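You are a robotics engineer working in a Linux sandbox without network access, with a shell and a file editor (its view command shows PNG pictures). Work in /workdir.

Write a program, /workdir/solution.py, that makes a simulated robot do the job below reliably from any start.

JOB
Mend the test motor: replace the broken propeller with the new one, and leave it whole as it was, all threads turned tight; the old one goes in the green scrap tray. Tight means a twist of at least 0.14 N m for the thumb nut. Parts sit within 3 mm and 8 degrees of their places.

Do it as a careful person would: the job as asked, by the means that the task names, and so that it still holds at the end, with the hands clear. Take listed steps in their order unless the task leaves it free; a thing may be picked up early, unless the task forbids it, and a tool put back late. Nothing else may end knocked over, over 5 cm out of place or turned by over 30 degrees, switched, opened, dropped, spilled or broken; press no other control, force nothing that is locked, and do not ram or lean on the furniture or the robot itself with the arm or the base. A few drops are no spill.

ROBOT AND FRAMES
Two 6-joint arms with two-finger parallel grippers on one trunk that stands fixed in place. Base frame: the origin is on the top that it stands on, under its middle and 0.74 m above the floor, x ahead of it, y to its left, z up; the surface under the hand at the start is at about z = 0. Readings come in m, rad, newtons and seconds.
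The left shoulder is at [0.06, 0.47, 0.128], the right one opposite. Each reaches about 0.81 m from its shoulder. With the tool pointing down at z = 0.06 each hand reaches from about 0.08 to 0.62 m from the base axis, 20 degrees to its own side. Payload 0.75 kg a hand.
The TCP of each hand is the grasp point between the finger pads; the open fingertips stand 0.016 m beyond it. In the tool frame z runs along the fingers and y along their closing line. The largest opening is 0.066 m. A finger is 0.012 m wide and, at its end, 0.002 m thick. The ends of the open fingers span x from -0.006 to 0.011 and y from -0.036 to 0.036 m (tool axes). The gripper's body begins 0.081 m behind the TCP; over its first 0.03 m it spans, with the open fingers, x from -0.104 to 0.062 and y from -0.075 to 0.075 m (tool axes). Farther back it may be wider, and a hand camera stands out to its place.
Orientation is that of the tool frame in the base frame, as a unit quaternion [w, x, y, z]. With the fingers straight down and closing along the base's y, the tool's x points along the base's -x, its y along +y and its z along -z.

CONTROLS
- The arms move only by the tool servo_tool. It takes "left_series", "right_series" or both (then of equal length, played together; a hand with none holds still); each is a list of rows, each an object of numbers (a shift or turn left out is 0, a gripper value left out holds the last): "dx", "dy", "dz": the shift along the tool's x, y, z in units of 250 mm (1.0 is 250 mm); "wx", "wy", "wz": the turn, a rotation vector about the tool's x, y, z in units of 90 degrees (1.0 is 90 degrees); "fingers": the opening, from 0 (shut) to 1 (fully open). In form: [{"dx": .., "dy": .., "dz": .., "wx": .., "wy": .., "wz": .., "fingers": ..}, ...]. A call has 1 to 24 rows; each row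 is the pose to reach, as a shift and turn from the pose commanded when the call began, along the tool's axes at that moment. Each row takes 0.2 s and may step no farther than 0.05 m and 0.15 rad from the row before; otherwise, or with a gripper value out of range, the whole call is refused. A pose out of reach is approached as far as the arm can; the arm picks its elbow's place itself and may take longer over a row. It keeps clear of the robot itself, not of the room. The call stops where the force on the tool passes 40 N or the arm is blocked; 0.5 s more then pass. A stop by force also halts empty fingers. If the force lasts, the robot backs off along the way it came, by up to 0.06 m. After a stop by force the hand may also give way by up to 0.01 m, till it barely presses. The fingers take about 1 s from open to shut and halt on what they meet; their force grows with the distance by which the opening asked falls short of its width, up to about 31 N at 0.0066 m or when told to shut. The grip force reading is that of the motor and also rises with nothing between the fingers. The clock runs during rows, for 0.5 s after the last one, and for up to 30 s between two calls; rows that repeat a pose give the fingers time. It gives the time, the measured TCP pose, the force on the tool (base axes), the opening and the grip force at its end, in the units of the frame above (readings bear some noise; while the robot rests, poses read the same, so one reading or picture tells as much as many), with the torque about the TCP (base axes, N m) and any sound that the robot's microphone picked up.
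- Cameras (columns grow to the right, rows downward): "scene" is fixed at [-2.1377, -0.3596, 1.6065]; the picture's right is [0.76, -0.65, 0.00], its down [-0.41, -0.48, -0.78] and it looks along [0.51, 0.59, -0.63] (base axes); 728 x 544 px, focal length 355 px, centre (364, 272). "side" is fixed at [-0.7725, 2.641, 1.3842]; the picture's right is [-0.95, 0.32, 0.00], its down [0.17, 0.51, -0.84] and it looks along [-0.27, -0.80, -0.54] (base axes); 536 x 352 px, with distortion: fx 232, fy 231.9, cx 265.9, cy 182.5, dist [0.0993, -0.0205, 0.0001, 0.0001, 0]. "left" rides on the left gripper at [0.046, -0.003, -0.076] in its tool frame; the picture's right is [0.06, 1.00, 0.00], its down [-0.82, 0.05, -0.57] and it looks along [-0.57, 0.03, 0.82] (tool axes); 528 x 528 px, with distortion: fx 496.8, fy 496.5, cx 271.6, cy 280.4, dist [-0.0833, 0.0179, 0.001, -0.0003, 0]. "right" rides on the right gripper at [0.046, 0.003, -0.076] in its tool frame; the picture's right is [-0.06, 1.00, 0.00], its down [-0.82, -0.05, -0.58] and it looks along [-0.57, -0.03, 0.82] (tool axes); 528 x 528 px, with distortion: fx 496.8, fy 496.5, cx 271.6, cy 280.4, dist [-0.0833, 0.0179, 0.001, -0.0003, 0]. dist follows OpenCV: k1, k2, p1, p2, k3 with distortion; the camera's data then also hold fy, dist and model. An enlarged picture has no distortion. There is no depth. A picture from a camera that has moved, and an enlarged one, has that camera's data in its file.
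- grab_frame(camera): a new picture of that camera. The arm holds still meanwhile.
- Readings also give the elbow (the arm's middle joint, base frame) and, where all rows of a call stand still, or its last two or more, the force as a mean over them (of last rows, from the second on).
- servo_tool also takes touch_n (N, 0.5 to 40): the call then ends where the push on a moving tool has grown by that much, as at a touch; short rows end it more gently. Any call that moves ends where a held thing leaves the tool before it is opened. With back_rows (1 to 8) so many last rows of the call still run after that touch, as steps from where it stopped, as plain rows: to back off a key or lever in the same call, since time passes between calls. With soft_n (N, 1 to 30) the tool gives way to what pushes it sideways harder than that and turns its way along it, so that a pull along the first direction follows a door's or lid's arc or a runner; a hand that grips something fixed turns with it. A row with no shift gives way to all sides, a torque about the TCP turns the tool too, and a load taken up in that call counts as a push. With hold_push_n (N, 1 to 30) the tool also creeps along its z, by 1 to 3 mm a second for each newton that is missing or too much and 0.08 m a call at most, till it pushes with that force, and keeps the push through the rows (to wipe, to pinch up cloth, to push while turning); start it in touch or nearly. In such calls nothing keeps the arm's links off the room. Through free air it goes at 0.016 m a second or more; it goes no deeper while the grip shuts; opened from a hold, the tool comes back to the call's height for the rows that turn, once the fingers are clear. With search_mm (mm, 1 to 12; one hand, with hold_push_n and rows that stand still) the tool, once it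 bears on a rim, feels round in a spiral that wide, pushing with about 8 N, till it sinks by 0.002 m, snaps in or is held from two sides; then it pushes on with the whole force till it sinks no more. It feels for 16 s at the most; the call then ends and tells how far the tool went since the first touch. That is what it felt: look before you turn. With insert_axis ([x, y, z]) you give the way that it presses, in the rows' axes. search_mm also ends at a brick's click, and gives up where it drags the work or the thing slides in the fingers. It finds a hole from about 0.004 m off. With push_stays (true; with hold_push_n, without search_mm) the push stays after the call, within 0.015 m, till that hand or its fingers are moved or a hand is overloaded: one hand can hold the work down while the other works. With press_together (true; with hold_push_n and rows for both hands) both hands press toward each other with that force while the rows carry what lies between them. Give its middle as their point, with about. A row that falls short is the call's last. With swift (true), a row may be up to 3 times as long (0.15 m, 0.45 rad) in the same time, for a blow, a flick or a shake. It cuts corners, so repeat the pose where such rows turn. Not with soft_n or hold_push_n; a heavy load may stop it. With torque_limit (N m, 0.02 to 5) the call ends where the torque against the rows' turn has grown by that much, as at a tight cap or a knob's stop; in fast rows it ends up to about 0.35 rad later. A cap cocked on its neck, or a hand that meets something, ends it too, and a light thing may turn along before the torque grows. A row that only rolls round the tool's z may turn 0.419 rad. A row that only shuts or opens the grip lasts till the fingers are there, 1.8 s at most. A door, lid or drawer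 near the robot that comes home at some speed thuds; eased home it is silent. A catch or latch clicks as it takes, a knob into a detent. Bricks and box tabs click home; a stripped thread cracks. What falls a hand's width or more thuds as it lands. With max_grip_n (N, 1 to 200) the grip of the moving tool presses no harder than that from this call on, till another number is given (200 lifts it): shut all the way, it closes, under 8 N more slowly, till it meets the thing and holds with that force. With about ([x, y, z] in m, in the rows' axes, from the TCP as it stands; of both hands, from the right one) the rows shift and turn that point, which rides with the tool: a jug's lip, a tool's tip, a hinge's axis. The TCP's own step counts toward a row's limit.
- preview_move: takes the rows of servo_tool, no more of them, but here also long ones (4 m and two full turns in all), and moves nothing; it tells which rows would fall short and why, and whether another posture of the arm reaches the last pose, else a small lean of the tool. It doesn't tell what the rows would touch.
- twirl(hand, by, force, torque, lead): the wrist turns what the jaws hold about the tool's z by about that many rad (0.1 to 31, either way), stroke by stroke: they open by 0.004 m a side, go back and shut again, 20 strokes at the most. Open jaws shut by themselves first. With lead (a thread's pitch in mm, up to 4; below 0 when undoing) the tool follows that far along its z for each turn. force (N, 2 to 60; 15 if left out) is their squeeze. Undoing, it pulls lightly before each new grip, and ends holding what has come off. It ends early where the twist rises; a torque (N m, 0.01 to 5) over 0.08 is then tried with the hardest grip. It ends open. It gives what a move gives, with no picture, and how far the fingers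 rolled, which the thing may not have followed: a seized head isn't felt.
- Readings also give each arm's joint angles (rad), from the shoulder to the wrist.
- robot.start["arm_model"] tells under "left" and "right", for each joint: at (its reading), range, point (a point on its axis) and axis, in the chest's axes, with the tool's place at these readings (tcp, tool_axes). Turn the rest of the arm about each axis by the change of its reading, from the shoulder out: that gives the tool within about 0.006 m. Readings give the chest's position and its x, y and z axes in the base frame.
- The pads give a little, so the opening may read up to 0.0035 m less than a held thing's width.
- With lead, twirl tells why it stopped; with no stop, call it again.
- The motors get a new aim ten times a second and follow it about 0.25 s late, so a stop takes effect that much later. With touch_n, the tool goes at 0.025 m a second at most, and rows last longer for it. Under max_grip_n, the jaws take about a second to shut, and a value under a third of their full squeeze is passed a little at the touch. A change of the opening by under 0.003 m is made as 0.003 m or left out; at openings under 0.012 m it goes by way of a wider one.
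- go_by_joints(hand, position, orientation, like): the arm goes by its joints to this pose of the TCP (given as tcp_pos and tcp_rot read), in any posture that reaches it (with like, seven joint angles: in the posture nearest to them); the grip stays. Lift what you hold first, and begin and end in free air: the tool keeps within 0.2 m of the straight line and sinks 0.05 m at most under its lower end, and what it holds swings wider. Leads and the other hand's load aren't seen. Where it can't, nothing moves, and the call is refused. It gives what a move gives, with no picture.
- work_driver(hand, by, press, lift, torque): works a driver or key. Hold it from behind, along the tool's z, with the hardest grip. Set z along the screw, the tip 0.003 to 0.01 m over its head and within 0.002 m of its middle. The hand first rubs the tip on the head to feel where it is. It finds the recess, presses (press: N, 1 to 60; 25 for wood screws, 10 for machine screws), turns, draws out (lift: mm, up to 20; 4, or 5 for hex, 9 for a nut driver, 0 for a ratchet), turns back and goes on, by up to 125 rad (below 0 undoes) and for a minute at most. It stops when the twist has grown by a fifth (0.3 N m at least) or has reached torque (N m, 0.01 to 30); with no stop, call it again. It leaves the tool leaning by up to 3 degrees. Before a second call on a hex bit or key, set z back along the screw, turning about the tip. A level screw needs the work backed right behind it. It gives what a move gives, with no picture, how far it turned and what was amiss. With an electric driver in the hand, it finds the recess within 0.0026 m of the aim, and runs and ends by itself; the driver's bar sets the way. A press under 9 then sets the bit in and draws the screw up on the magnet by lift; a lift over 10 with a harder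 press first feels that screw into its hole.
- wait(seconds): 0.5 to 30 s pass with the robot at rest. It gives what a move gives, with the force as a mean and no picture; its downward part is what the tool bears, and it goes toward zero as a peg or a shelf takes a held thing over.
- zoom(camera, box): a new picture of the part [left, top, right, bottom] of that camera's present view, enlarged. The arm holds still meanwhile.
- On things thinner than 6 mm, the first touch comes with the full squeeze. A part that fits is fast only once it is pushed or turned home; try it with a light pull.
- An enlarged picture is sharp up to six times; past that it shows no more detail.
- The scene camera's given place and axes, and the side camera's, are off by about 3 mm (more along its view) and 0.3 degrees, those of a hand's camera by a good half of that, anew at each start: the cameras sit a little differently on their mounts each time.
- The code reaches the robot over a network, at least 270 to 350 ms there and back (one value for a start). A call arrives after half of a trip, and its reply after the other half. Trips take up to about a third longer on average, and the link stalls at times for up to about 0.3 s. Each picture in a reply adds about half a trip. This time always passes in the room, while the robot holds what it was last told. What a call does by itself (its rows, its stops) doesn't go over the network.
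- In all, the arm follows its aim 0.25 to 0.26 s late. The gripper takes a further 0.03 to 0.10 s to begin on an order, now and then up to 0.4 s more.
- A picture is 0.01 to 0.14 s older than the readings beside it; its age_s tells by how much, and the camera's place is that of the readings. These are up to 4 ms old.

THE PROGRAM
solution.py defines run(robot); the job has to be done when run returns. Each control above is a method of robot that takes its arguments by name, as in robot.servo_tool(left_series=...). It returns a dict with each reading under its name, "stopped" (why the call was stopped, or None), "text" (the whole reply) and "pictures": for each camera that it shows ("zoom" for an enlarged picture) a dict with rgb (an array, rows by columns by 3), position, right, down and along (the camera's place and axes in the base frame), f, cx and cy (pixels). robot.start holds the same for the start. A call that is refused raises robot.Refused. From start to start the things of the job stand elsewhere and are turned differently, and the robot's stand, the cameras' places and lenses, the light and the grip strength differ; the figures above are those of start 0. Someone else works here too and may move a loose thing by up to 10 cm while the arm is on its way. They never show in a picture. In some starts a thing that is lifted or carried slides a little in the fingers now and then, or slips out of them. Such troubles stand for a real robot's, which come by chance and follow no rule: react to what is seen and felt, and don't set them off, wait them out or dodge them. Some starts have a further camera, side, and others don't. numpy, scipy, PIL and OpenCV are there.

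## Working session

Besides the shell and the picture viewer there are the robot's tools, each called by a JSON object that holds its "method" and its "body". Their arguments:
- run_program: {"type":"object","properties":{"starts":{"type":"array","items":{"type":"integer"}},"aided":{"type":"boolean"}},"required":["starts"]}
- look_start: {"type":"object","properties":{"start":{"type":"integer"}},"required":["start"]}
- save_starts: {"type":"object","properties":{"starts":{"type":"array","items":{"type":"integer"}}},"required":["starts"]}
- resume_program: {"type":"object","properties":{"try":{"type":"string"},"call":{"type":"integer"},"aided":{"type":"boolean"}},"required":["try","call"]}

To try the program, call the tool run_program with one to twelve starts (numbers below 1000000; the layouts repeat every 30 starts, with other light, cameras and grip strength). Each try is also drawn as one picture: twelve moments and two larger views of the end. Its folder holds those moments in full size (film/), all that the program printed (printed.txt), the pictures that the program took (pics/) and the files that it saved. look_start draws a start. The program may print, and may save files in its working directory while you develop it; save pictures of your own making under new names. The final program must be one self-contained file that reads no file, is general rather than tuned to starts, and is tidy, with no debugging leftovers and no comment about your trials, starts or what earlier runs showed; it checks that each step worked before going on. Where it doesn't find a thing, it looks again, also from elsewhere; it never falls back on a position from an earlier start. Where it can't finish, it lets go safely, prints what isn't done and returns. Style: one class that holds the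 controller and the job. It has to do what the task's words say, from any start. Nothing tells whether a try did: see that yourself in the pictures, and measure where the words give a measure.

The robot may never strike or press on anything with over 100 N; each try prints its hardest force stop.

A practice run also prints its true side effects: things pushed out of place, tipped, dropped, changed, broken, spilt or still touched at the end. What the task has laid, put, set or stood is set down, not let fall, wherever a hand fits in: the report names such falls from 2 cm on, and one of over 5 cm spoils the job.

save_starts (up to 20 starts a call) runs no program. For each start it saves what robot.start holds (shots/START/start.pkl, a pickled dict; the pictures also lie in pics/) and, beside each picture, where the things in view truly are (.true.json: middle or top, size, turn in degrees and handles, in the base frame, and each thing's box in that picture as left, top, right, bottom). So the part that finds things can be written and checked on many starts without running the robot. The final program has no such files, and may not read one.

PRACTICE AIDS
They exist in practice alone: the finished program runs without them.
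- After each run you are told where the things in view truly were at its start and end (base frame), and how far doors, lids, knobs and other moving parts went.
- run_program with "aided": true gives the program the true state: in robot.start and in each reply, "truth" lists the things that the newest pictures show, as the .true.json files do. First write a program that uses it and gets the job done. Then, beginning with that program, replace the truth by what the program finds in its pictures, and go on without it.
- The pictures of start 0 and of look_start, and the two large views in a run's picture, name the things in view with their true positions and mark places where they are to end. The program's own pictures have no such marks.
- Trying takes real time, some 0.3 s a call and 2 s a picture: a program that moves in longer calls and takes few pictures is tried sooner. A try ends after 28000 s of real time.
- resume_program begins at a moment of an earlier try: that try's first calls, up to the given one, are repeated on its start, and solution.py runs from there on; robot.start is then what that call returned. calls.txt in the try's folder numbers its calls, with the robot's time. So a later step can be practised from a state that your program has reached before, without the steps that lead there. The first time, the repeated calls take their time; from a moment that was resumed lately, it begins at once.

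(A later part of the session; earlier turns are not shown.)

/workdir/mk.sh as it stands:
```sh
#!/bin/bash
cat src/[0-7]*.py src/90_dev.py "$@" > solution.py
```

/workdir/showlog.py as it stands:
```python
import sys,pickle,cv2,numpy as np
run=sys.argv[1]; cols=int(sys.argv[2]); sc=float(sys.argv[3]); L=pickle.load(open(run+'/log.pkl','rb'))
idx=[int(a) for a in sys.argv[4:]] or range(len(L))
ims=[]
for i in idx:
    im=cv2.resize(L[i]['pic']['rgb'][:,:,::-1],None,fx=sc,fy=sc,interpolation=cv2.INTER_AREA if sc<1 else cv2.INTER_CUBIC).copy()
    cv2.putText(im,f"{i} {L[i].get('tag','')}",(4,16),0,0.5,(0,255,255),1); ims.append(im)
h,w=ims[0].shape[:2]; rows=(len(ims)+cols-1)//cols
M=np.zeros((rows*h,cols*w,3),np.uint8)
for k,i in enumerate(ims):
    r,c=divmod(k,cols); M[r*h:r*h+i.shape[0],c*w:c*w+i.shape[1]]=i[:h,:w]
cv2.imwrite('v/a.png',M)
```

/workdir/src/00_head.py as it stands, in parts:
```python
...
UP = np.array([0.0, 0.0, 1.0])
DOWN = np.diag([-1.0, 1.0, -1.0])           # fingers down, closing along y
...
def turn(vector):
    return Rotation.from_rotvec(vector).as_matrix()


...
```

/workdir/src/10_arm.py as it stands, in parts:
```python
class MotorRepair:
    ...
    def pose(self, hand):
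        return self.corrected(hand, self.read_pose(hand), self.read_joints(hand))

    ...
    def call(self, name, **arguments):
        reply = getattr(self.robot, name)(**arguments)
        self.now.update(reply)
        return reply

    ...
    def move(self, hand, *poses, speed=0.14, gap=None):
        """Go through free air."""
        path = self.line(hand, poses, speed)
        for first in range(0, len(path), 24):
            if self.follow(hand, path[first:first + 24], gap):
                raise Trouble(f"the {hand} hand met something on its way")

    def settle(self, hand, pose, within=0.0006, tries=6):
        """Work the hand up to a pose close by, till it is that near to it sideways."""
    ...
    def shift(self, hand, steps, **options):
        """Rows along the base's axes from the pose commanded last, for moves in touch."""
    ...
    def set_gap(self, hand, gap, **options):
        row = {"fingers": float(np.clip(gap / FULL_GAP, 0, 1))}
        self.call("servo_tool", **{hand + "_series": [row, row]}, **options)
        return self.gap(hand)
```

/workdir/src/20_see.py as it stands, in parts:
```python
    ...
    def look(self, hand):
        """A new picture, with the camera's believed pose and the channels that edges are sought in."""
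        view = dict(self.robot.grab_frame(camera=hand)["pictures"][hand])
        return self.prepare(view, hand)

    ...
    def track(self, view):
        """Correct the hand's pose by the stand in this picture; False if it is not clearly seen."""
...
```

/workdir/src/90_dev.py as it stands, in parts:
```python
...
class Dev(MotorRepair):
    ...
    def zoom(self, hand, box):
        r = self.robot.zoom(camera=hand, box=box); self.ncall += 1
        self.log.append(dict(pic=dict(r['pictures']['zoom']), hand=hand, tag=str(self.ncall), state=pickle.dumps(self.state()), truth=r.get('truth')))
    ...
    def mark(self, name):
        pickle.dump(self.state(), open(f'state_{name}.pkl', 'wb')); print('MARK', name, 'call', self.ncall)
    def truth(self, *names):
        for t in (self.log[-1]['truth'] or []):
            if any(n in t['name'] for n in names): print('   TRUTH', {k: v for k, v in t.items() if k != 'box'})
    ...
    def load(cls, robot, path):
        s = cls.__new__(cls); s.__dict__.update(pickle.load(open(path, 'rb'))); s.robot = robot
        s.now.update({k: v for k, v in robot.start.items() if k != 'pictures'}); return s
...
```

View /workdir/v/a.png

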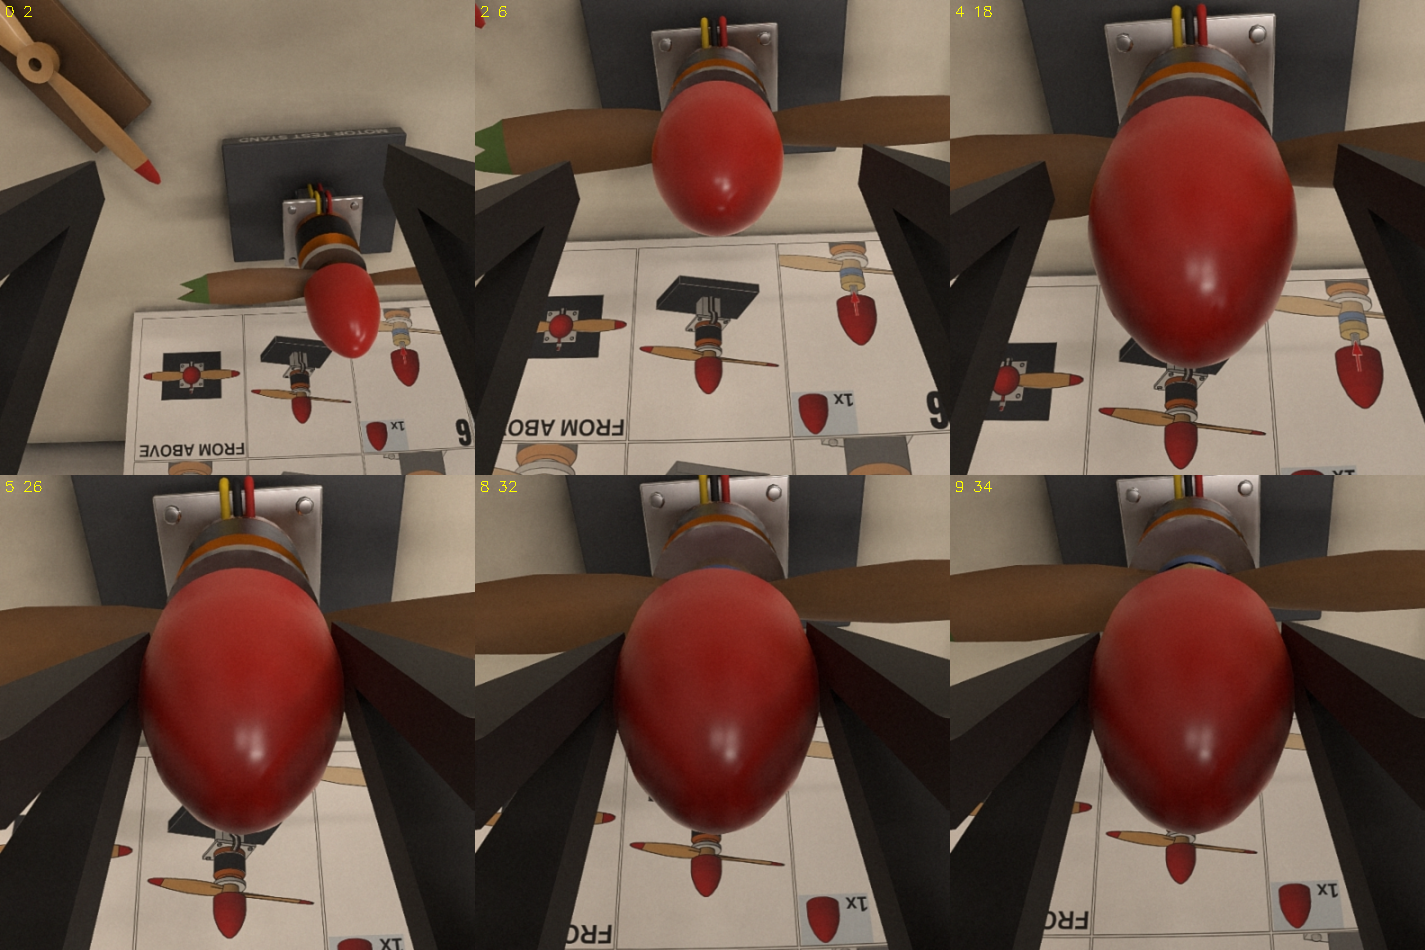

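View /workdir/runs/006_start0/film.png

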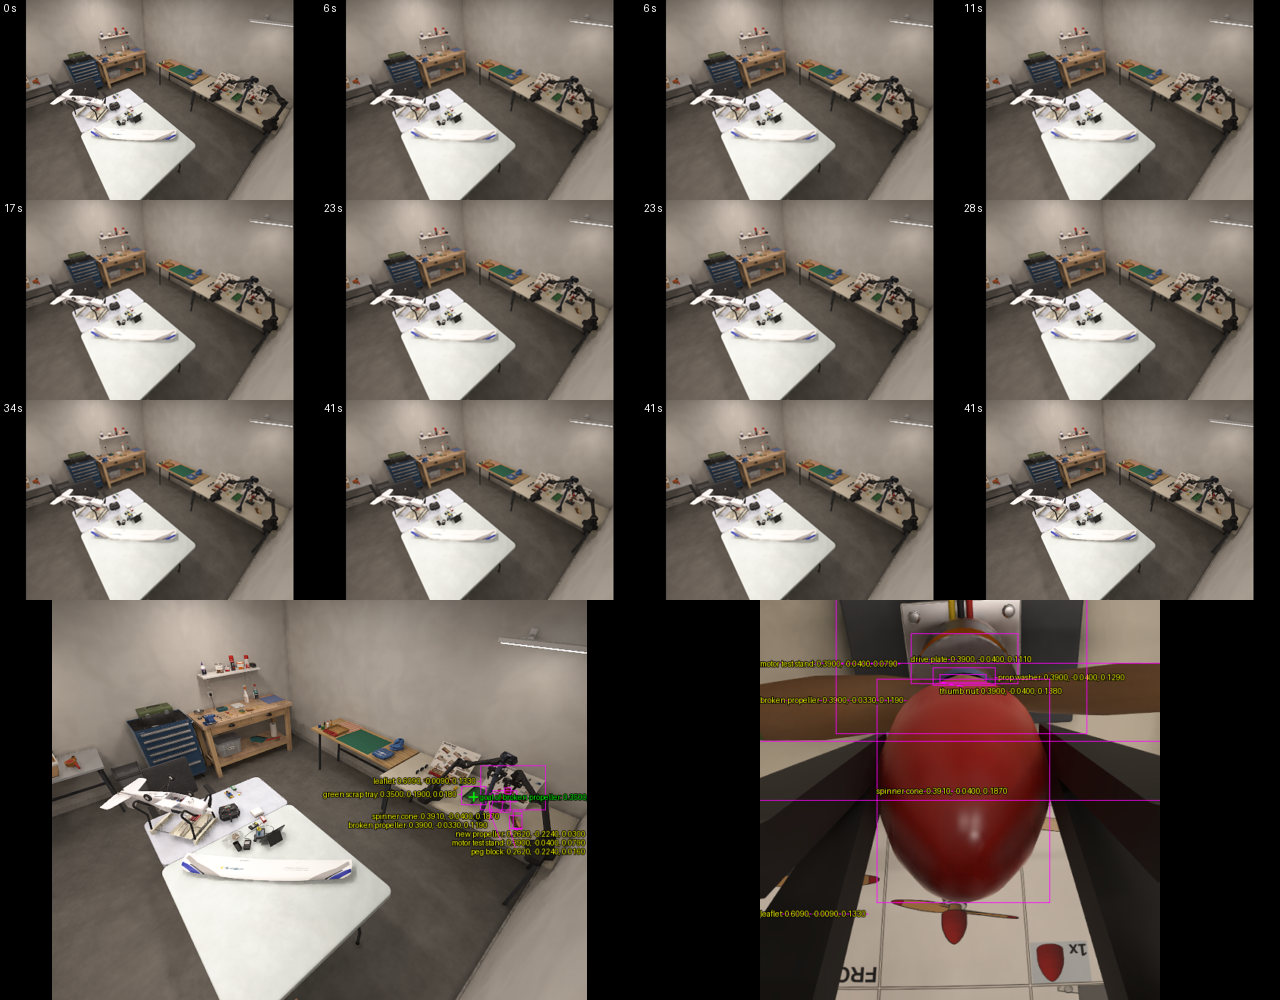

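```bash
cd /workdir && ls runs runs/00[1-4]*/ | head -60; python3 -c "
import cv2
a=cv2.imread('shots/0/pics/000_right.png') if __import__('os').path.exists('shots/0/pics/000_right.png') else None
print(a.shape if a is not None else None)
import glob; print(glob.glob('shots/0/pics/*'))
"; python3 showlog.py runs/004_start0 6 0.5
```

```text
runs:
003_start0
004_start0
005_start0
005_start5
006_start0

runs/003_start0/:
calls.txt
film
film.png
log.pkl
pics
printed.txt
solution.py

runs/004_start0/:
calls.txt
film
film.png
log.pkl
pics
printed.txt
solution.py
(528, 528, 3)
['shots/0/pics/000_scene.png', 'shots/0/pics/000_left.json', 'shots/0/pics/000_left.png', 'shots/0/pics/000_side.true.json', 'shots/0/pics/000_scene.json', 'shots/0/pics/000_scene.true.json', 'shots/0/pics/000_right.true.json', 'shots/0/pics/000_right.png', 'shots/0/pics/000_left.true.json', 'shots/0/pics/000_side.json', 'shots/0/pics/000_right.json', 'shots/0/pics/000_side.png']
```

View /workdir/v/a.png

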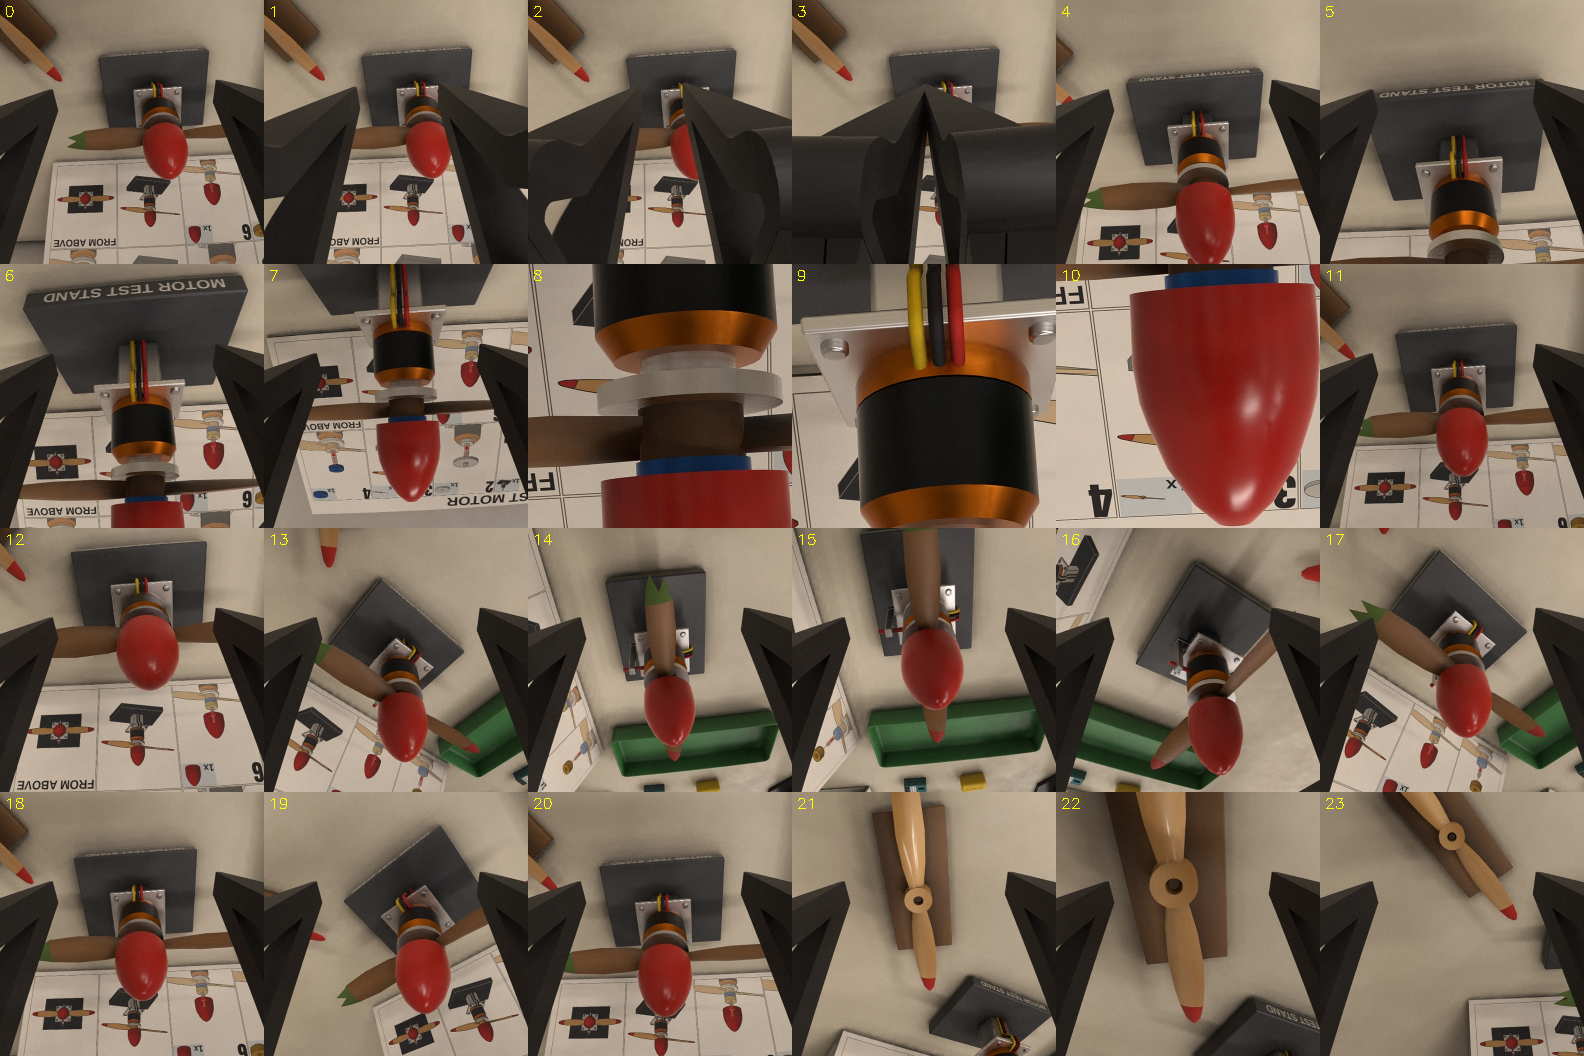

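```bash
cd /workdir && cat > x2.py <<'EOF'
def experiment(robot):
    j=Dev.load(robot,'/workdir/runs/006_start0/state_a.pkl'); h='right'; S=j.stand
    j.set_gap(h,0)
    j.shift(h,[UP*.005*i for i in range(1,9)])
    j.on_shaft=['old','washer','nut']
    j.track(j.look(h))
    P=np.array([0.19,-0.10,0])
    j.move(h,(S+[-0.08,0,0.195],DOWN)); j.track(j.look(h))
    j.move(h,(P+[0,0,0.19],DOWN)); j.look(h)
    j.move(h,(P+[0,0,0.04],DOWN)); j.look(h)
    j.shift(h,[-UP*.004*i for i in range(1,11)],touch_n=6); j.look(h); j.truth('cone')
    j.set_gap(h,0.066); j.look(h); j.truth('cone')
    j.move(h,(j.pose(h)[0]+[0,0,0.03],DOWN),speed=.05); j.look(h)
    j.move(h,(P+[0,0,0.1],DOWN)); j.look(h)
    j.move(h,(P+[-0.04,0,0.2],DOWN)); j.look(h)
    j.move(h,(np.array([0.3,-0.04,0.25]),turn([0,-0.7,0])@DOWN)); j.look(h)
    j.zoom(h,[100,200,528,528])
    j.move(h,(S+[-0.03,0,0.17],turn([0,-0.7,0])@DOWN)); j.track(j.look(h)); j.zoom(h,[170,200,370,400])
    j.move(h,(S+[-0.03,0,0.18],DOWN)); j.track(j.look(h))
    j.move(h,(S+[0,0,0.18],DOWN)); j.track(j.look(h))
    j.move(h,(S+[0,0,0.151],DOWN),speed=.04); j.track(j.look(h)); j.truth('cone','nut','washer')
    j.mark('b')
EOF
./mk.sh x2.py
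```

```text
(no output)
```

{"method": "resume_program", "body": {"try": "006_start0", "call": 24, "aided": true}}

```text
start 0: the program ran to its end; ended at 66 s after 31 calls; force stops 0; side effects: none; picture: runs/007_start0/film.png
truly, at the start (base frame, m): drive plate middle [0.39, -0.04, 0.111], turned -90.0 degrees; new propeller middle [0.262, -0.224, 0.03], turned 34.0 degrees; spinner cone middle [0.39, -0.04, 0.154], turned -90.0 degrees; broken propeller middle [0.39, -0.033, 0.119], turned -90.0 degrees; scrap top [0.35, 0.19, 0.004], turned -90.0 degrees; peg block middle [0.262, -0.224, 0.016], turned 34.0 degrees; green scrap tray middle [0.35, 0.19, 0.018], turned -90.0 degrees; motor test stand middle [0.39, -0.04, 0.079], turned -90.0 degrees; receiver pack middle [0.32, 0.36, 0.015], turned -86.0 degrees; leaflet middle [0.609, -0.009, 0.133], turned -92.0 degrees; radio receiver middle [0.44, 0.36, 0.01], turned -93.0 degrees
truly, at the end (base frame, m): drive plate middle [0.39, -0.04, 0.111], turned -90.0 degrees; new propeller middle [0.262, -0.224, 0.03], turned 34.0 degrees; prop washer middle [0.39, -0.04, 0.129], turned -90.0 degrees; thumb nut middle [0.39, -0.04, 0.138], turned -90.0 degrees; spinner cone middle [0.193, -0.098, 0.026], turned -89.0 degrees; broken propeller middle [0.39, -0.033, 0.119], turned -90.0 degrees; scrap top [0.35, 0.19, 0.004], turned -90.0 degrees; motor test stand middle [0.39, -0.04, 0.079], turned -90.0 degrees; leaflet middle [0.609, -0.009, 0.133], turned -92.0 degrees; peg block middle [0.262, -0.224, 0.016], turned 34.0 degrees; green scrap tray middle [0.35, 0.19, 0.018], turned -90.0 degrees; receiver pack middle [0.32, 0.36, 0.015], turned -86.0 degrees; radio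 receiver middle [0.44, 0.36, 0.01], turned -93.0 degrees
6 gap=40.8 gf=30.8 
#31 look 2
#32 [41] servo r6  p=[-195.   -57.5   41.5] r=[ 0.4 -0.5 -0. ] F=[-0.3, 0.1, 1.3] Tz=-0.04 gap=40.8 gf=30.5 
#33 look 3
#34 [44] servo r10 {'touch_n': 6} p=[-195.   -58.1   19. ] r=[ 0.5 -0.5 -0. ] F=[-0.5, -0.5, 0.3] Tz=0.0 gap=40.8 gf=30.8 stopped in row 8 (right hand): the force on the tool changed by as much as was asked; the commanded pose now lies on the row's line, as far along as the tool got
#35 look 4
   TRUTH {'name': 'spinner cone', 'centre': [0.193, -0.098, 0.026], 'size': [0.042, 0.042, 0.052], 'yaw': -89.0, 'tilt': 1, 'foot_top_z': [0.0, 0.052]}
#36 [46] servo r2  p=[-195.1  -58.3   19.1] r=[ 0.3 -0.4 -0. ] F=[-0.9, -1.1, -0.3] Tz=0.03 gap=65.8 gf=0.1 
#37 look 5
   TRUTH {'name': 'spinner cone', 'centre': [0.193, -0.098, 0.026], 'size': [0.042, 0.042, 0.052], 'yaw': -89.0, 'tilt': 0, 'foot_top_z': [0.0, 0.052]}
#38 [49] servo r3  p=[-195.   -59.5   48.2] r=[ 0.  -0.   0.3] F=[-0.3, -0.1, -2.5] Tz=-0.02 gap=65.8 gf=0.1 
#39 look 6
#40 [50] servo r2  p=[-195.8  -59.   101.1] r=[ 0.2  0.1 -0.1] F=[-0.1, -0.5, -3.1] Tz=0.07 gap=65.8 gf=0.0 
#41 look 7
#42 [53] servo r4  p=[-233.1  -55.4  201.6] r=[ 0.3 -0.3  0.3] F=[0.5, 0.5, -1.8] Tz=0.07 gap=65.8 gf=0.1 
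#43 look 8
#44 [55] servo r6  p=[-88.    4.1 247.7] r=[ -0.  -39.5   0.3] F=[-3.8, -7.0, -2.9] Tz=0.3 gap=65.8 gf=0.0 
#45 look 9
#47 [58] servo r4  p=[-22.8  -0.2 173. ] r=[ -0.  -40.3  -0.7] F=[-0.3, 1.3, 3.1] Tz=0.03 gap=65.8 gf=0.0 
#48 look 11
   track 4 6 [-1.3   0.82  0.97  0.01  0.05  0.  ]
#50 [61] servo r6  p=[-26.9  -3.4 175.4] r=[-0.5 -0.  -0.5] F=[-5.1, -7.6, -2.2] Tz=-0.07 gap=65.8 gf=0.1 
#51 look 13
   track 112 113 [ 0.13 -0.49  0.28  0.01  0.24  0.37]
#52 [63] servo r1  p=[  2.4  -2.4 179.9] r=[-0.1  0.4 -0.6] F=[-5.6, -7.8, -2.8] Tz=-0.11 gap=65.8 gf=0.1 
#53 look 14
   track 58 60 [-0.83  0.47 -0.39 -0.05 -0.39 -0.31]
#54 [65] servo r4  p=[  2.7  -0.7 149.2] r=[ 0.2  0.1 -0.3] F=[6.7, 9.5, 1.8] Tz=-0.08 gap=65.8 gf=0.1 
#55 look 15
   track 81 83 [ 0.02 -0.23 -0.29  0.01  0.14  0.12]
   TRUTH {'name': 'prop washer', 'centre': [0.39, -0.04, 0.129], 'size': [0.026, 0.025, 0.007], 'yaw': -90.0, 'tilt': 0, 'foot_top_z': [0.125, 0.132]}
   TRUTH {'name': 'thumb nut', 'centre': [0.39, -0.04, 0.138], 'size': [0.027, 0.026, 0.012], 'yaw': -90.0, 'tilt': 0, 'foot_top_z': [0.132, 0.144]}
   TRUTH {'name': 'spinner cone', 'centre': [0.193, -0.098, 0.026], 'size': [0.042, 0.042, 0.052], 'yaw': -89.0, 'tilt': 0, 'foot_top_z': [0.0, 0.052]}
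MARK b call 55
```

```bash
cd /workdir && python3 showlog.py runs/007_start0 4 0.75; head -20 runs/007_start0/printed.txt; tail -3 runs/007_start0/calls.txt
```

```text
#25 [32] servo r2  p=[ -0.3   0.3 147.5] r=[ 0.  -0.3  0. ] F=[-5.6, -6.0, 0.5] Tz=-0.09 gap=40.8 gf=31.2 
#26 [34] servo r8  p=[  0.6   0.7 188. ] r=[-0.  -0.2  0.3] F=[-6.1, -7.3, -3.6] Tz=-0.02 gap=40.8 gf=31.3 heard: pop
#27 look 0
   track 60 64 [ 0.37  0.43  0.62  0.   -0.09 -0.54]
#28 [36] servo r3  p=[-82.3   2.  194. ] r=[ 0.1 -0.3  0.4] F=[4.3, 7.1, 1.3] Tz=0.05 gap=41.5 gf=20.0 
#29 look 1
   track 16 101 [-0.78  0.25  0.45  0.03  0.02  0.28]
#30 [39] servo r5  p=[-199.   -59.7  190.8] r=[ 0.2 -0.4  0.5] F=[2.9, 4.4, 1.4] Tz=0.06 gap=40.8 gf=30.8 
#31 look 2
#32 [41] servo r6  p=[-195.   -57.5   41.5] r=[ 0.4 -0.5 -0. ] F=[-0.3, 0.1, 1.3] Tz=-0.04 gap=40.8 gf=30.5 
#33 look 3
#34 [44] servo r10 {'touch_n': 6} p=[-195.   -58.1   19. ] r=[ 0.5 -0.5 -0. ] F=[-0.5, -0.5, 0.3] Tz=0.0 gap=40.8 gf=30.8 stopped in row 8 (right hand): the force on the tool changed by as much as was asked; the commanded pose now lies on the row's line, as far along as the tool got
#35 look 4
   TRUTH {'name': 'spinner cone', 'centre': [0.193, -0.098, 0.026], 'size': [0.042, 0.042, 0.052], 'yaw': -89.0, 'tilt': 1, 'foot_top_z': [0.0, 0.052]}
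#36 [46] servo r2  p=[-195.1  -58.3   19.1] r=[ 0.3 -0.4 -0. ] F=[-0.9, -1.1, -0.3] Tz=0.03 gap=65.8 gf=0.1 
#37 look 5
   TRUTH {'name': 'spinner cone', 'centre': [0.193, -0.098, 0.026], 'size': [0.042, 0.042, 0.052], 'yaw': -89.0, 'tilt': 0, 'foot_top_z': [0.0, 0.052]}
#38 [49] servo r3  p=[-195.   -59.5   48.2] r=[ 0.  -0.   0.3] F=[-0.3, -0.1, -2.5] Tz=-0.02 gap=65.8 gf=0.1 
#39 look 6
#40 [50] servo r2  p=[-195.8  -59.   101.1] r=[ 0.2  0.1 -0.1] F=[-0.1, -0.5, -3.1] Tz=0.07 gap=65.8 gf=0.0 
53 63.4 s grab_frame
54 65.3 s servo_tool
55 65.6 s grab_frame
```

View /workdir/v/a.png

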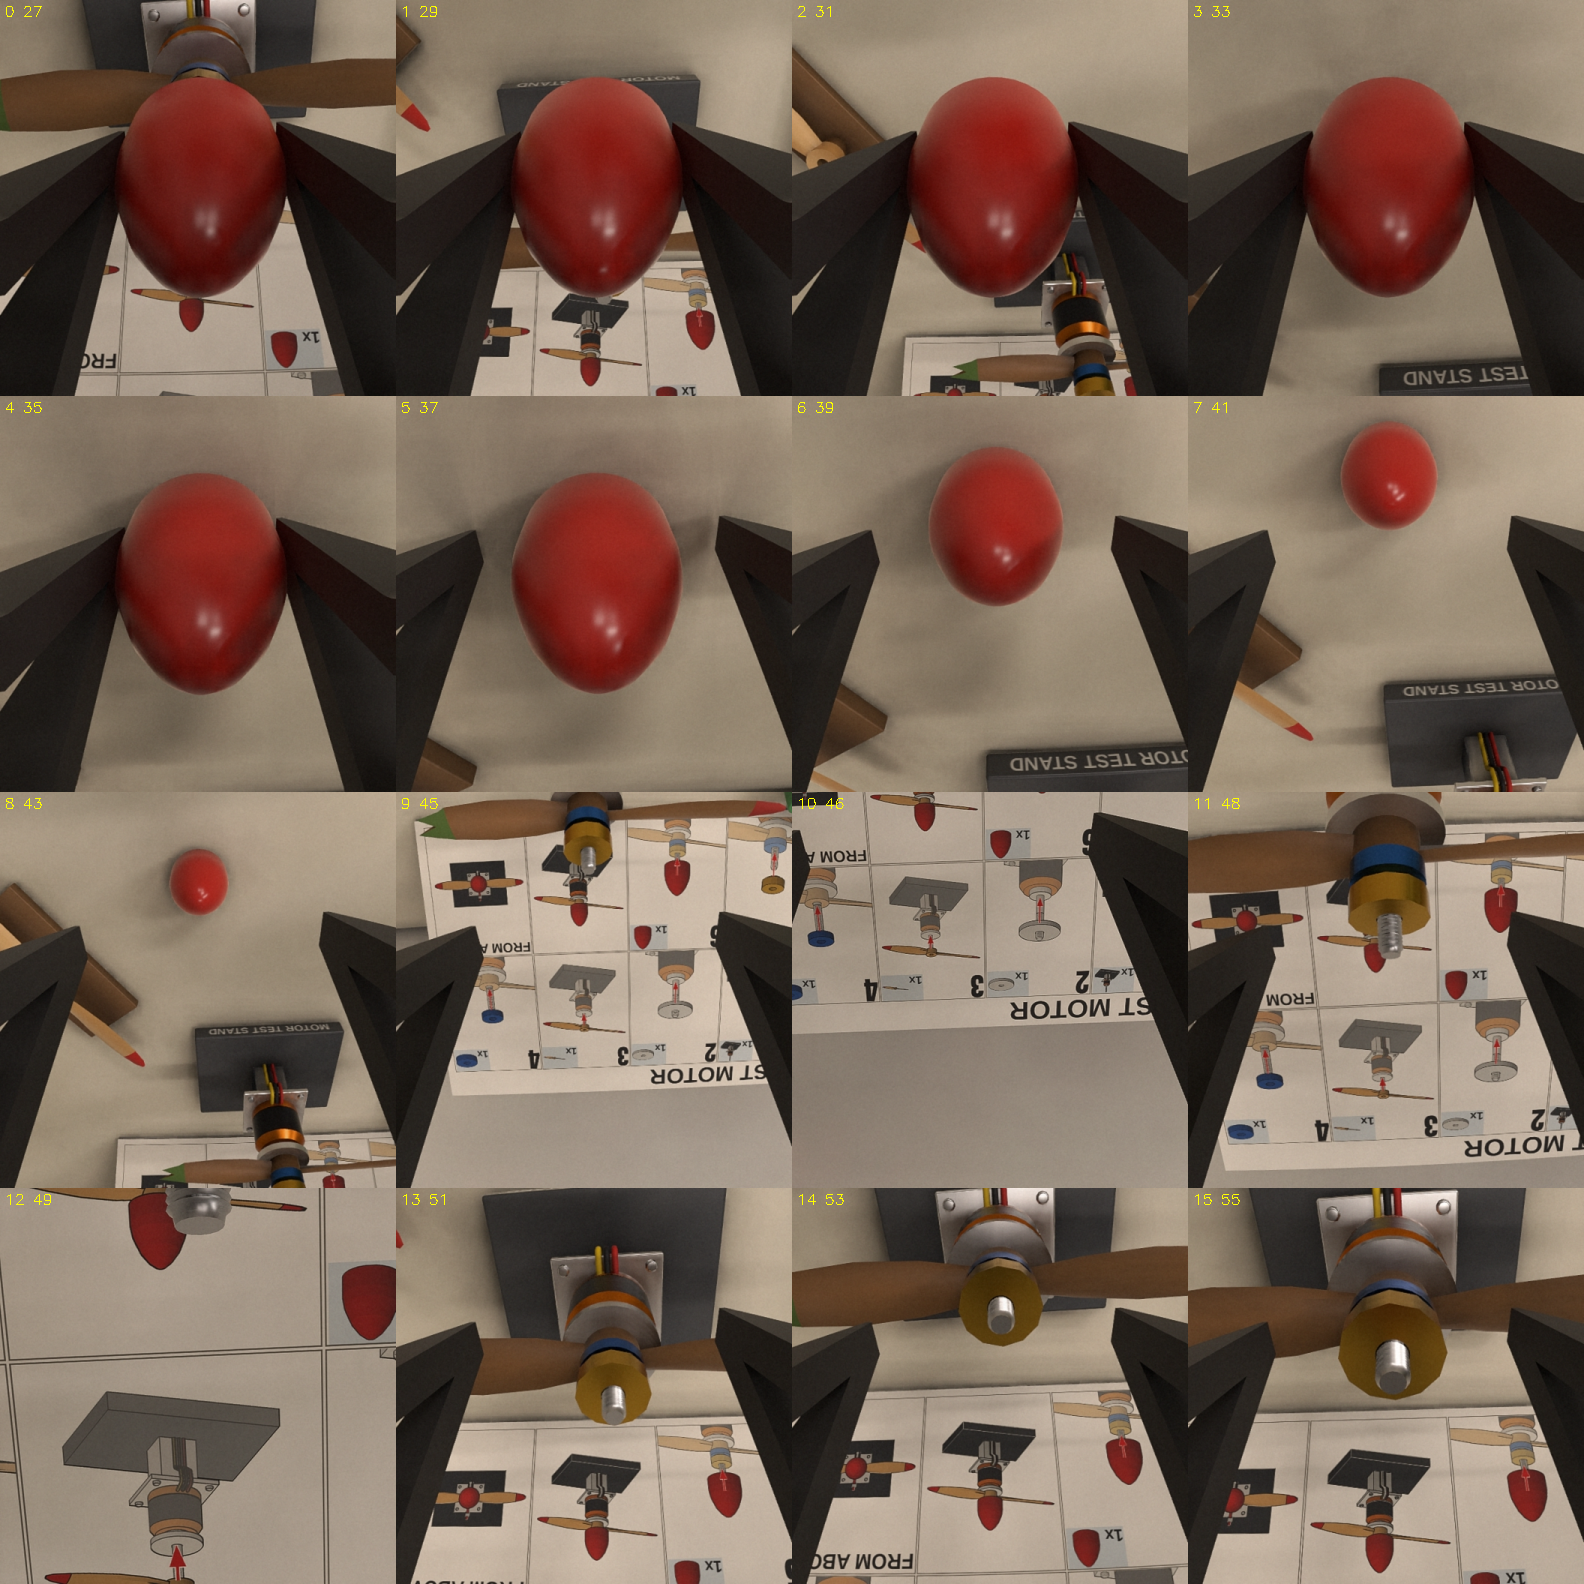

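```bash
cd /workdir && python3 -c "
import pickle,cv2,numpy as np
L=pickle.load(open('runs/007_start0/log.pkl','rb'))
a=L[11]['pic']['rgb'][40:240,190:350,::-1]; b=L[15]['pic']['rgb'][100:300,190:350,::-1]
M=np.hstack([cv2.resize(cv2.rotate(x,cv2.ROTATE_180),None,fx=4.5,fy=4.5,interpolation=cv2.INTER_CUBIC) for x in (a,b)])
cv2.imwrite('v/a.png',np.clip(M*1.4,0,255).astype(np.uint8))
"
```

```text
(no output)
```

View /workdir/v/a.png

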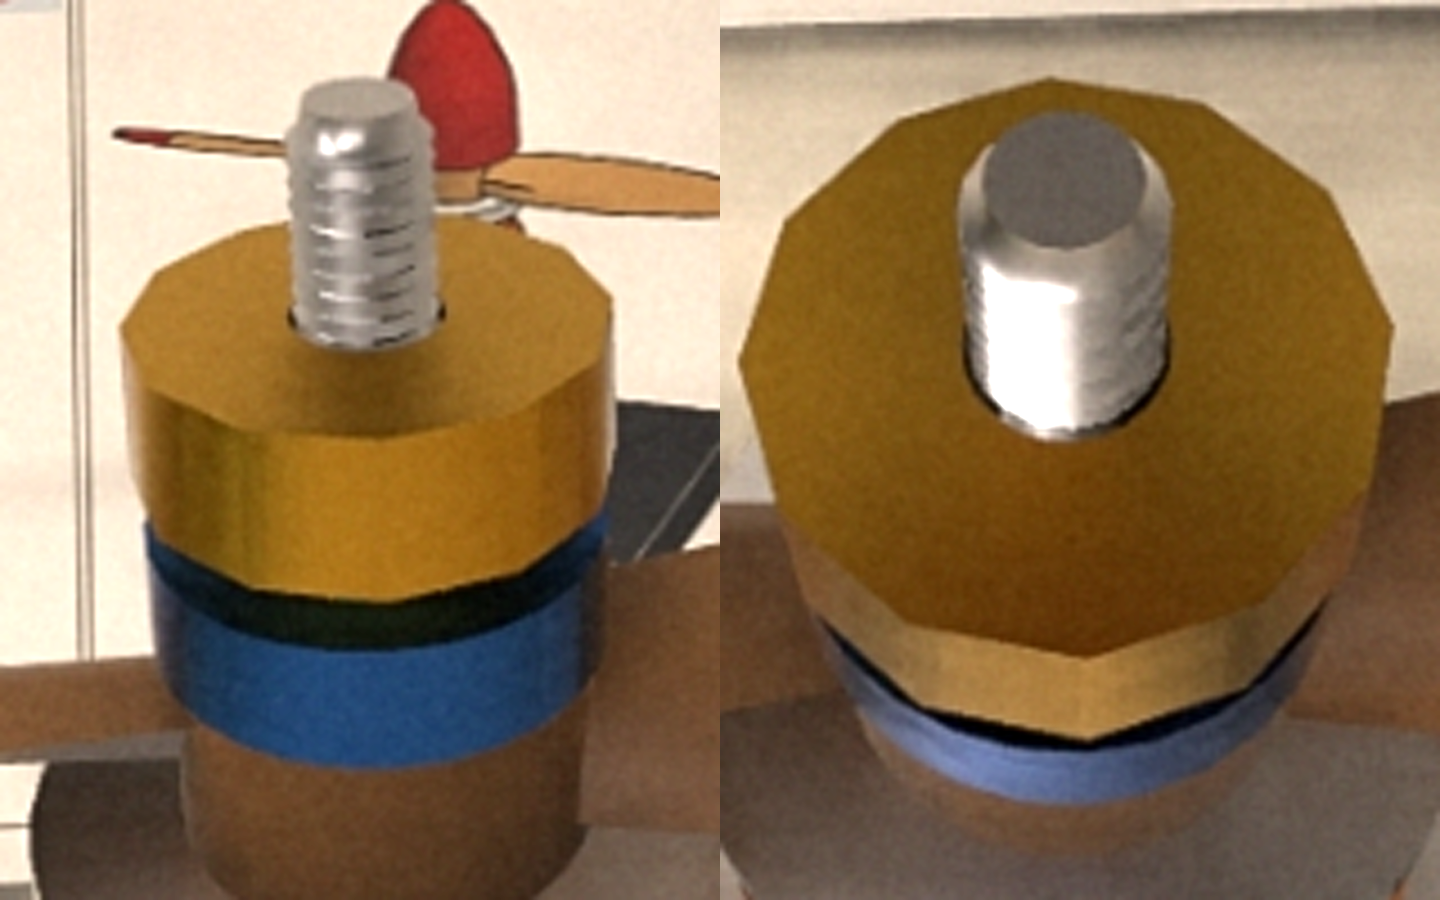

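```bash
cd /workdir && cat > x3.py <<'EOF'
def experiment(robot):
    j=Dev.load(robot,'/workdir/runs/007_start0/state_b.pkl'); h='right'; S=j.stand
    j.settle(h,(S+[0,0,0.151],DOWN),within=0.001,tries=3); j.track(j.look(h))
    j.set_gap(h,0.036)
    j.mark('c')
    for k in range(3):
        r=j.call('twirl',hand=h,by=-12.0,force=30,lead=-1.5); print(r['text'][-600:] if k==0 else '', list(r.keys()) if k==0 else '')
        j.track(j.look(h)); j.truth('nut','washer','prop')
        if j.now['right_grasp_force']>5: break
    j.mark('d')
EOF
./mk.sh x3.py
```

```text
(no output)
```

{"method": "resume_program", "body": {"try": "007_start0", "call": 55, "aided": true}}

```text
start 0: the program ran to its end; ended at 110 s after 9 calls; force stops 0; side effects: none; picture: runs/008_start0/film.png
truly, at the start (base frame, m): drive plate middle [0.39, -0.04, 0.111], turned -90.0 degrees; new propeller middle [0.262, -0.224, 0.03], turned 34.0 degrees; spinner cone middle [0.39, -0.04, 0.154], turned -90.0 degrees; broken propeller middle [0.39, -0.033, 0.119], turned -90.0 degrees; scrap top [0.35, 0.19, 0.004], turned -90.0 degrees; peg block middle [0.262, -0.224, 0.016], turned 34.0 degrees; green scrap tray middle [0.35, 0.19, 0.018], turned -90.0 degrees; motor test stand middle [0.39, -0.04, 0.079], turned -90.0 degrees; receiver pack middle [0.32, 0.36, 0.015], turned -86.0 degrees; leaflet middle [0.609, -0.009, 0.133], turned -92.0 degrees; radio receiver middle [0.44, 0.36, 0.01], turned -93.0 degrees
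truly, at the end (base frame, m): drive plate middle [0.39, -0.04, 0.111], turned -90.0 degrees; new propeller middle [0.262, -0.224, 0.03], turned 34.0 degrees; prop washer middle [0.39, -0.04, 0.129], turned -90.0 degrees; thumb nut middle [0.39, -0.04, 0.138], turned -90.0 degrees; spinner cone middle [0.193, -0.098, 0.026], turned -89.0 degrees; broken propeller middle [0.39, -0.033, 0.119], turned -90.0 degrees; scrap top [0.35, 0.19, 0.004], turned -90.0 degrees; motor test stand middle [0.39, -0.04, 0.079], turned -90.0 degrees; leaflet middle [0.609, -0.009, 0.133], turned -92.0 degrees; peg block middle [0.262, -0.224, 0.016], turned 34.0 degrees; green scrap tray middle [0.35, 0.19, 0.018], turned -90.0 degrees; receiver pack middle [0.32, 0.36, 0.015], turned -86.0 degrees; radio receiver middle [0.44, 0.36, 0.01], turned -93.0 degrees
ot: [-0.001, -0.358, 0.934, -0.016]
right_contact_force: [-3.4, -5.4, -3.1]
right_torque: [0.06, -0.04, 0.04]
right_finger_gap: 0.066
right_grasp_force: 0.1
right_joint angles: [0.925, 0.787, 0.0, 0.49, -0.026, 1.885, 0.185]
right_elbow: [0.213, -0.2672, 0.2978]
chest position: [-0.0, 0.0001, 0.1281]
chest axes: [[1.0, 0.0, 0.0], [0.0, 1.0, 0.0], [0.0, 0.0, 1.0]]
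stopped: the force on the tool changed by as much as was asked; the commanded pose is now the measured one
fingers rolled: -0.14
strokes: 1 ['stopped', 'text', 'clock', 'left_tcp_pos', 'left_tcp_rot', 'left_contact_force', 'left_torque', 'left_finger_gap', 'left_grasp_force', 'left_joint angles', 'left_elbow', 'right_tcp_pos', 'right_tcp_rot', 'right_contact_force', 'right_torque', 'right_finger_gap', 'right_grasp_force', 'right_joint angles', 'right_elbow', 'chest position', 'chest axes', 'fingers rolled', 'strokes', 'truth', 'pictures']
#62 look 1
   track 58 62 [-0.49 -0.09 -0.22  0.18 -0.28 -0.08]
   TRUTH {'name': 'new propeller', 'centre': [0.262, -0.224, 0.03], 'size': [0.229, 0.023, 0.012], 'yaw': 34.0, 'tilt': 0, 'foot_top_z': [0.024, 0.036]}
   TRUTH {'name': 'prop washer', 'centre': [0.39, -0.04, 0.129], 'size': [0.026, 0.025, 0.007], 'yaw': -90.0, 'tilt': 0, 'foot_top_z': [0.125, 0.132]}
   TRUTH {'name': 'thumb nut', 'centre': [0.39, -0.04, 0.138], 'size': [0.027, 0.026, 0.012], 'yaw': -90.0, 'tilt': 0, 'foot_top_z': [0.132, 0.144]}
   TRUTH {'name': 'broken propeller', 'centre': [0.39, -0.033, 0.119], 'size': [0.216, 0.023, 0.012], 'yaw': -90.0, 'tilt': 0, 'foot_top_z': [0.113, 0.125]}
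#63 [110] twirl r0 {'by': -12.0, 'force': 30, 'lead': -1.5} p=[ -2.5  -1.3 182.6] r=[-0.3 -0.1 41.4] F=[6.4, 8.3, 2.0] Tz=-0.03 gap=0.0 gf=21.3 fingers rolled: 0.0 | strokes: 0 | stopped: the jaws are shut, and hold nothing
 
#64 look 2
   track 59 63 [-0.12  0.22  0.26 -0.07 -0.04 -0.08]
   TRUTH {'name': 'new propeller', 'centre': [0.262, -0.224, 0.03], 'size': [0.229, 0.023, 0.012], 'yaw': 34.0, 'tilt': 0, 'foot_top_z': [0.024, 0.036]}
   TRUTH {'name': 'prop washer', 'centre': [0.39, -0.04, 0.129], 'size': [0.026, 0.025, 0.007], 'yaw': -90.0, 'tilt': 0, 'foot_top_z': [0.125, 0.132]}
   TRUTH {'name': 'thumb nut', 'centre': [0.39, -0.04, 0.138], 'size': [0.027, 0.026, 0.012], 'yaw': -90.0, 'tilt': 0, 'foot_top_z': [0.132, 0.144]}
   TRUTH {'name': 'broken propeller', 'centre': [0.39, -0.033, 0.119], 'size': [0.216, 0.023, 0.012], 'yaw': -90.0, 'tilt': 0, 'foot_top_z': [0.113, 0.125]}
MARK d call 64
```

```bash
cd /workdir && grep -v TRUTH runs/008_start0/printed.txt | head -30; python3 showlog.py runs/008_start0 3 0.9
```

```text
#56 [67] servo r2  p=[  1.7  -1.4 150.6] r=[-0.1 -0.1  0. ] F=[7.7, 9.5, 1.6] Tz=0.05 gap=65.8 gf=0.2 
#57 [69] servo r2  p=[  0.1   0.7 153.6] r=[ 0.3 -0.2 -0. ] F=[-0.2, -1.0, -3.2] Tz=0.06 gap=65.8 gf=0.1 
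#58 [70] servo r2  p=[ -0.6  -0.3 154.2] r=[ 0.1 -0.   0.1] F=[-2.8, -2.6, 0.7] Tz=-0.06 gap=65.8 gf=0.0 
#59 look 0
   track 88 88 [ 0.3  -0.09 -0.09  0.04  0.08  0.24]
#60 [72] servo r2  p=[ -0.9  -0.1 151.8] r=[-0.3  0.4  0.3] F=[-5.4, -8.1, -2.8] Tz=-0.03 gap=35.8 gf=0.0 
MARK c call 60
#61 [106] twirl r0 {'by': -12.0, 'force': 30, 'lead': -1.5} p=[ -3.1  -2.4 187.2] r=[-0.6  0.3 41.3] F=[-3.4, -5.4, -3.1] Tz=0.04 gap=66.0 gf=0.1 stopped: the force on the tool changed by as much as was asked; the commanded pose is now the measured one | fingers rolled: -0.14 | strokes: 1
.058]
left_elbow: [0.1401, 0.3281, 0.3867]
right_tcp_pos: [0.3876, -0.0436, 0.1847]
right_tcp_rot: [-0.001, -0.358, 0.934, -0.016]
right_contact_force: [-3.4, -5.4, -3.1]
right_torque: [0.06, -0.04, 0.04]
right_finger_gap: 0.066
right_grasp_force: 0.1
right_joint angles: [0.925, 0.787, 0.0, 0.49, -0.026, 1.885, 0.185]
right_elbow: [0.213, -0.2672, 0.2978]
chest position: [-0.0, 0.0001, 0.1281]
chest axes: [[1.0, 0.0, 0.0], [0.0, 1.0, 0.0], [0.0, 0.0, 1.0]]
stopped: the force on the tool changed by as much as was asked; the commanded pose is now the measured one
fingers rolled: -0.14
strokes: 1 ['stopped', 'text', 'clock', 'left_tcp_pos', 'left_tcp_rot', 'left_contact_force', 'left_torque', 'left_finger_gap', 'left_grasp_force', 'left_joint angles', 'left_elbow', 'right_tcp_pos', 'right_tcp_rot', 'right_contact_force', 'right_torque', 'right_finger_gap', 'right_grasp_force', 'right_joint angles', 'right_elbow', 'chest position', 'chest axes', 'fingers rolled', 'strokes', 'truth', 'pictures']
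#62 look 1
   track 58 62 [-0.49 -0.09 -0.22  0.18 -0.28 -0.08]
#63 [110] twirl r0 {'by': -12.0, 'force': 30, 'lead': -1.5} p=[ -2.5  -1.3 182.6] r=[-0.3 -0.1 41.4] F=[6.4, 8.3, 2.0] Tz=-0.03 gap=0.0 gf=21.3 fingers rolled: 0.0 | strokes: 0 | stopped: the jaws are shut, and hold nothing
 
#64 look 2
   track 59 63 [-0.12  0.22  0.26 -0.07 -0.04 -0.08]
MARK d call 64
```

View /workdir/v/a.png

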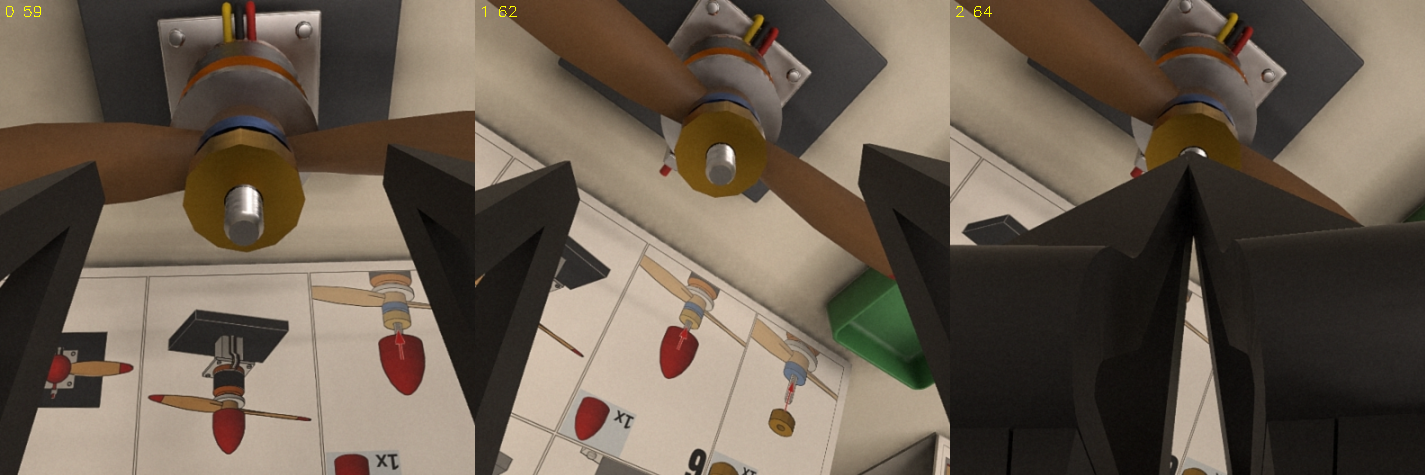

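```bash
cd /workdir && python3 -c "
import pickle
s=pickle.load(open('shots/0/start.pkl','rb')); print(s['arm_model']['right']['range']); print(s['arm_model']['left']['range'])"
cat > x3.py <<'EOF'
def roll(j,h,angles,**o):
    rows=[dict(wz=float(a/(np.pi/2))) for a in angles]
    r=j.call('servo_tool',**{h+'_series':rows},**o); print('      j7',r[h+'_joint angles'][6],'T',r[h+'_torque']); return r
def experiment(robot):
    j=Dev.load(robot,'/workdir/runs/008_start0/state_c.pkl'); h='right'; S=j.stand
    j.move('left',(np.array([0.25,0.28,0.28]),DOWN))
    roll(j,h,[.1,.2,.3,.3,.3]); roll(j,h,[.01,.02,.02,.02,.02]);roll(j,h,[-.01,-.02,-.03,-.04,-.04,-.04]);roll(j,h,[-.01,-.02,-.02,-.02,-.02])
    j.set_gap(h,0); j.track(j.look(h))
    j.mark('e')
    for k in range(10):
        roll(j,h,[-.01,-.01,-.01,-.01])
    j.look(h); j.truth('nut')
    for k in range(4):
        roll(j,h,[-.1,-.2,-.3,-.4,-.4,-.4])
    j.track(j.look(h)); j.truth('nut','prop')
    j.mark('d')
EOF
./mk.sh x3.py
```

```text
[[-3.05433, 3.05433], [-1.81514, 1.22173], [0.0, 0.0], [0.03491, 3.10669], [-3.05433, 3.05433], [-1.8326, 2.19911], [-3.05433, 3.05433]]
[[-3.05433, 3.05433], [-1.81514, 1.22173], [0.0, 0.0], [0.03491, 3.10669], [-3.05433, 3.05433], [-1.8326, 2.19911], [-3.05433, 3.05433]]
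```

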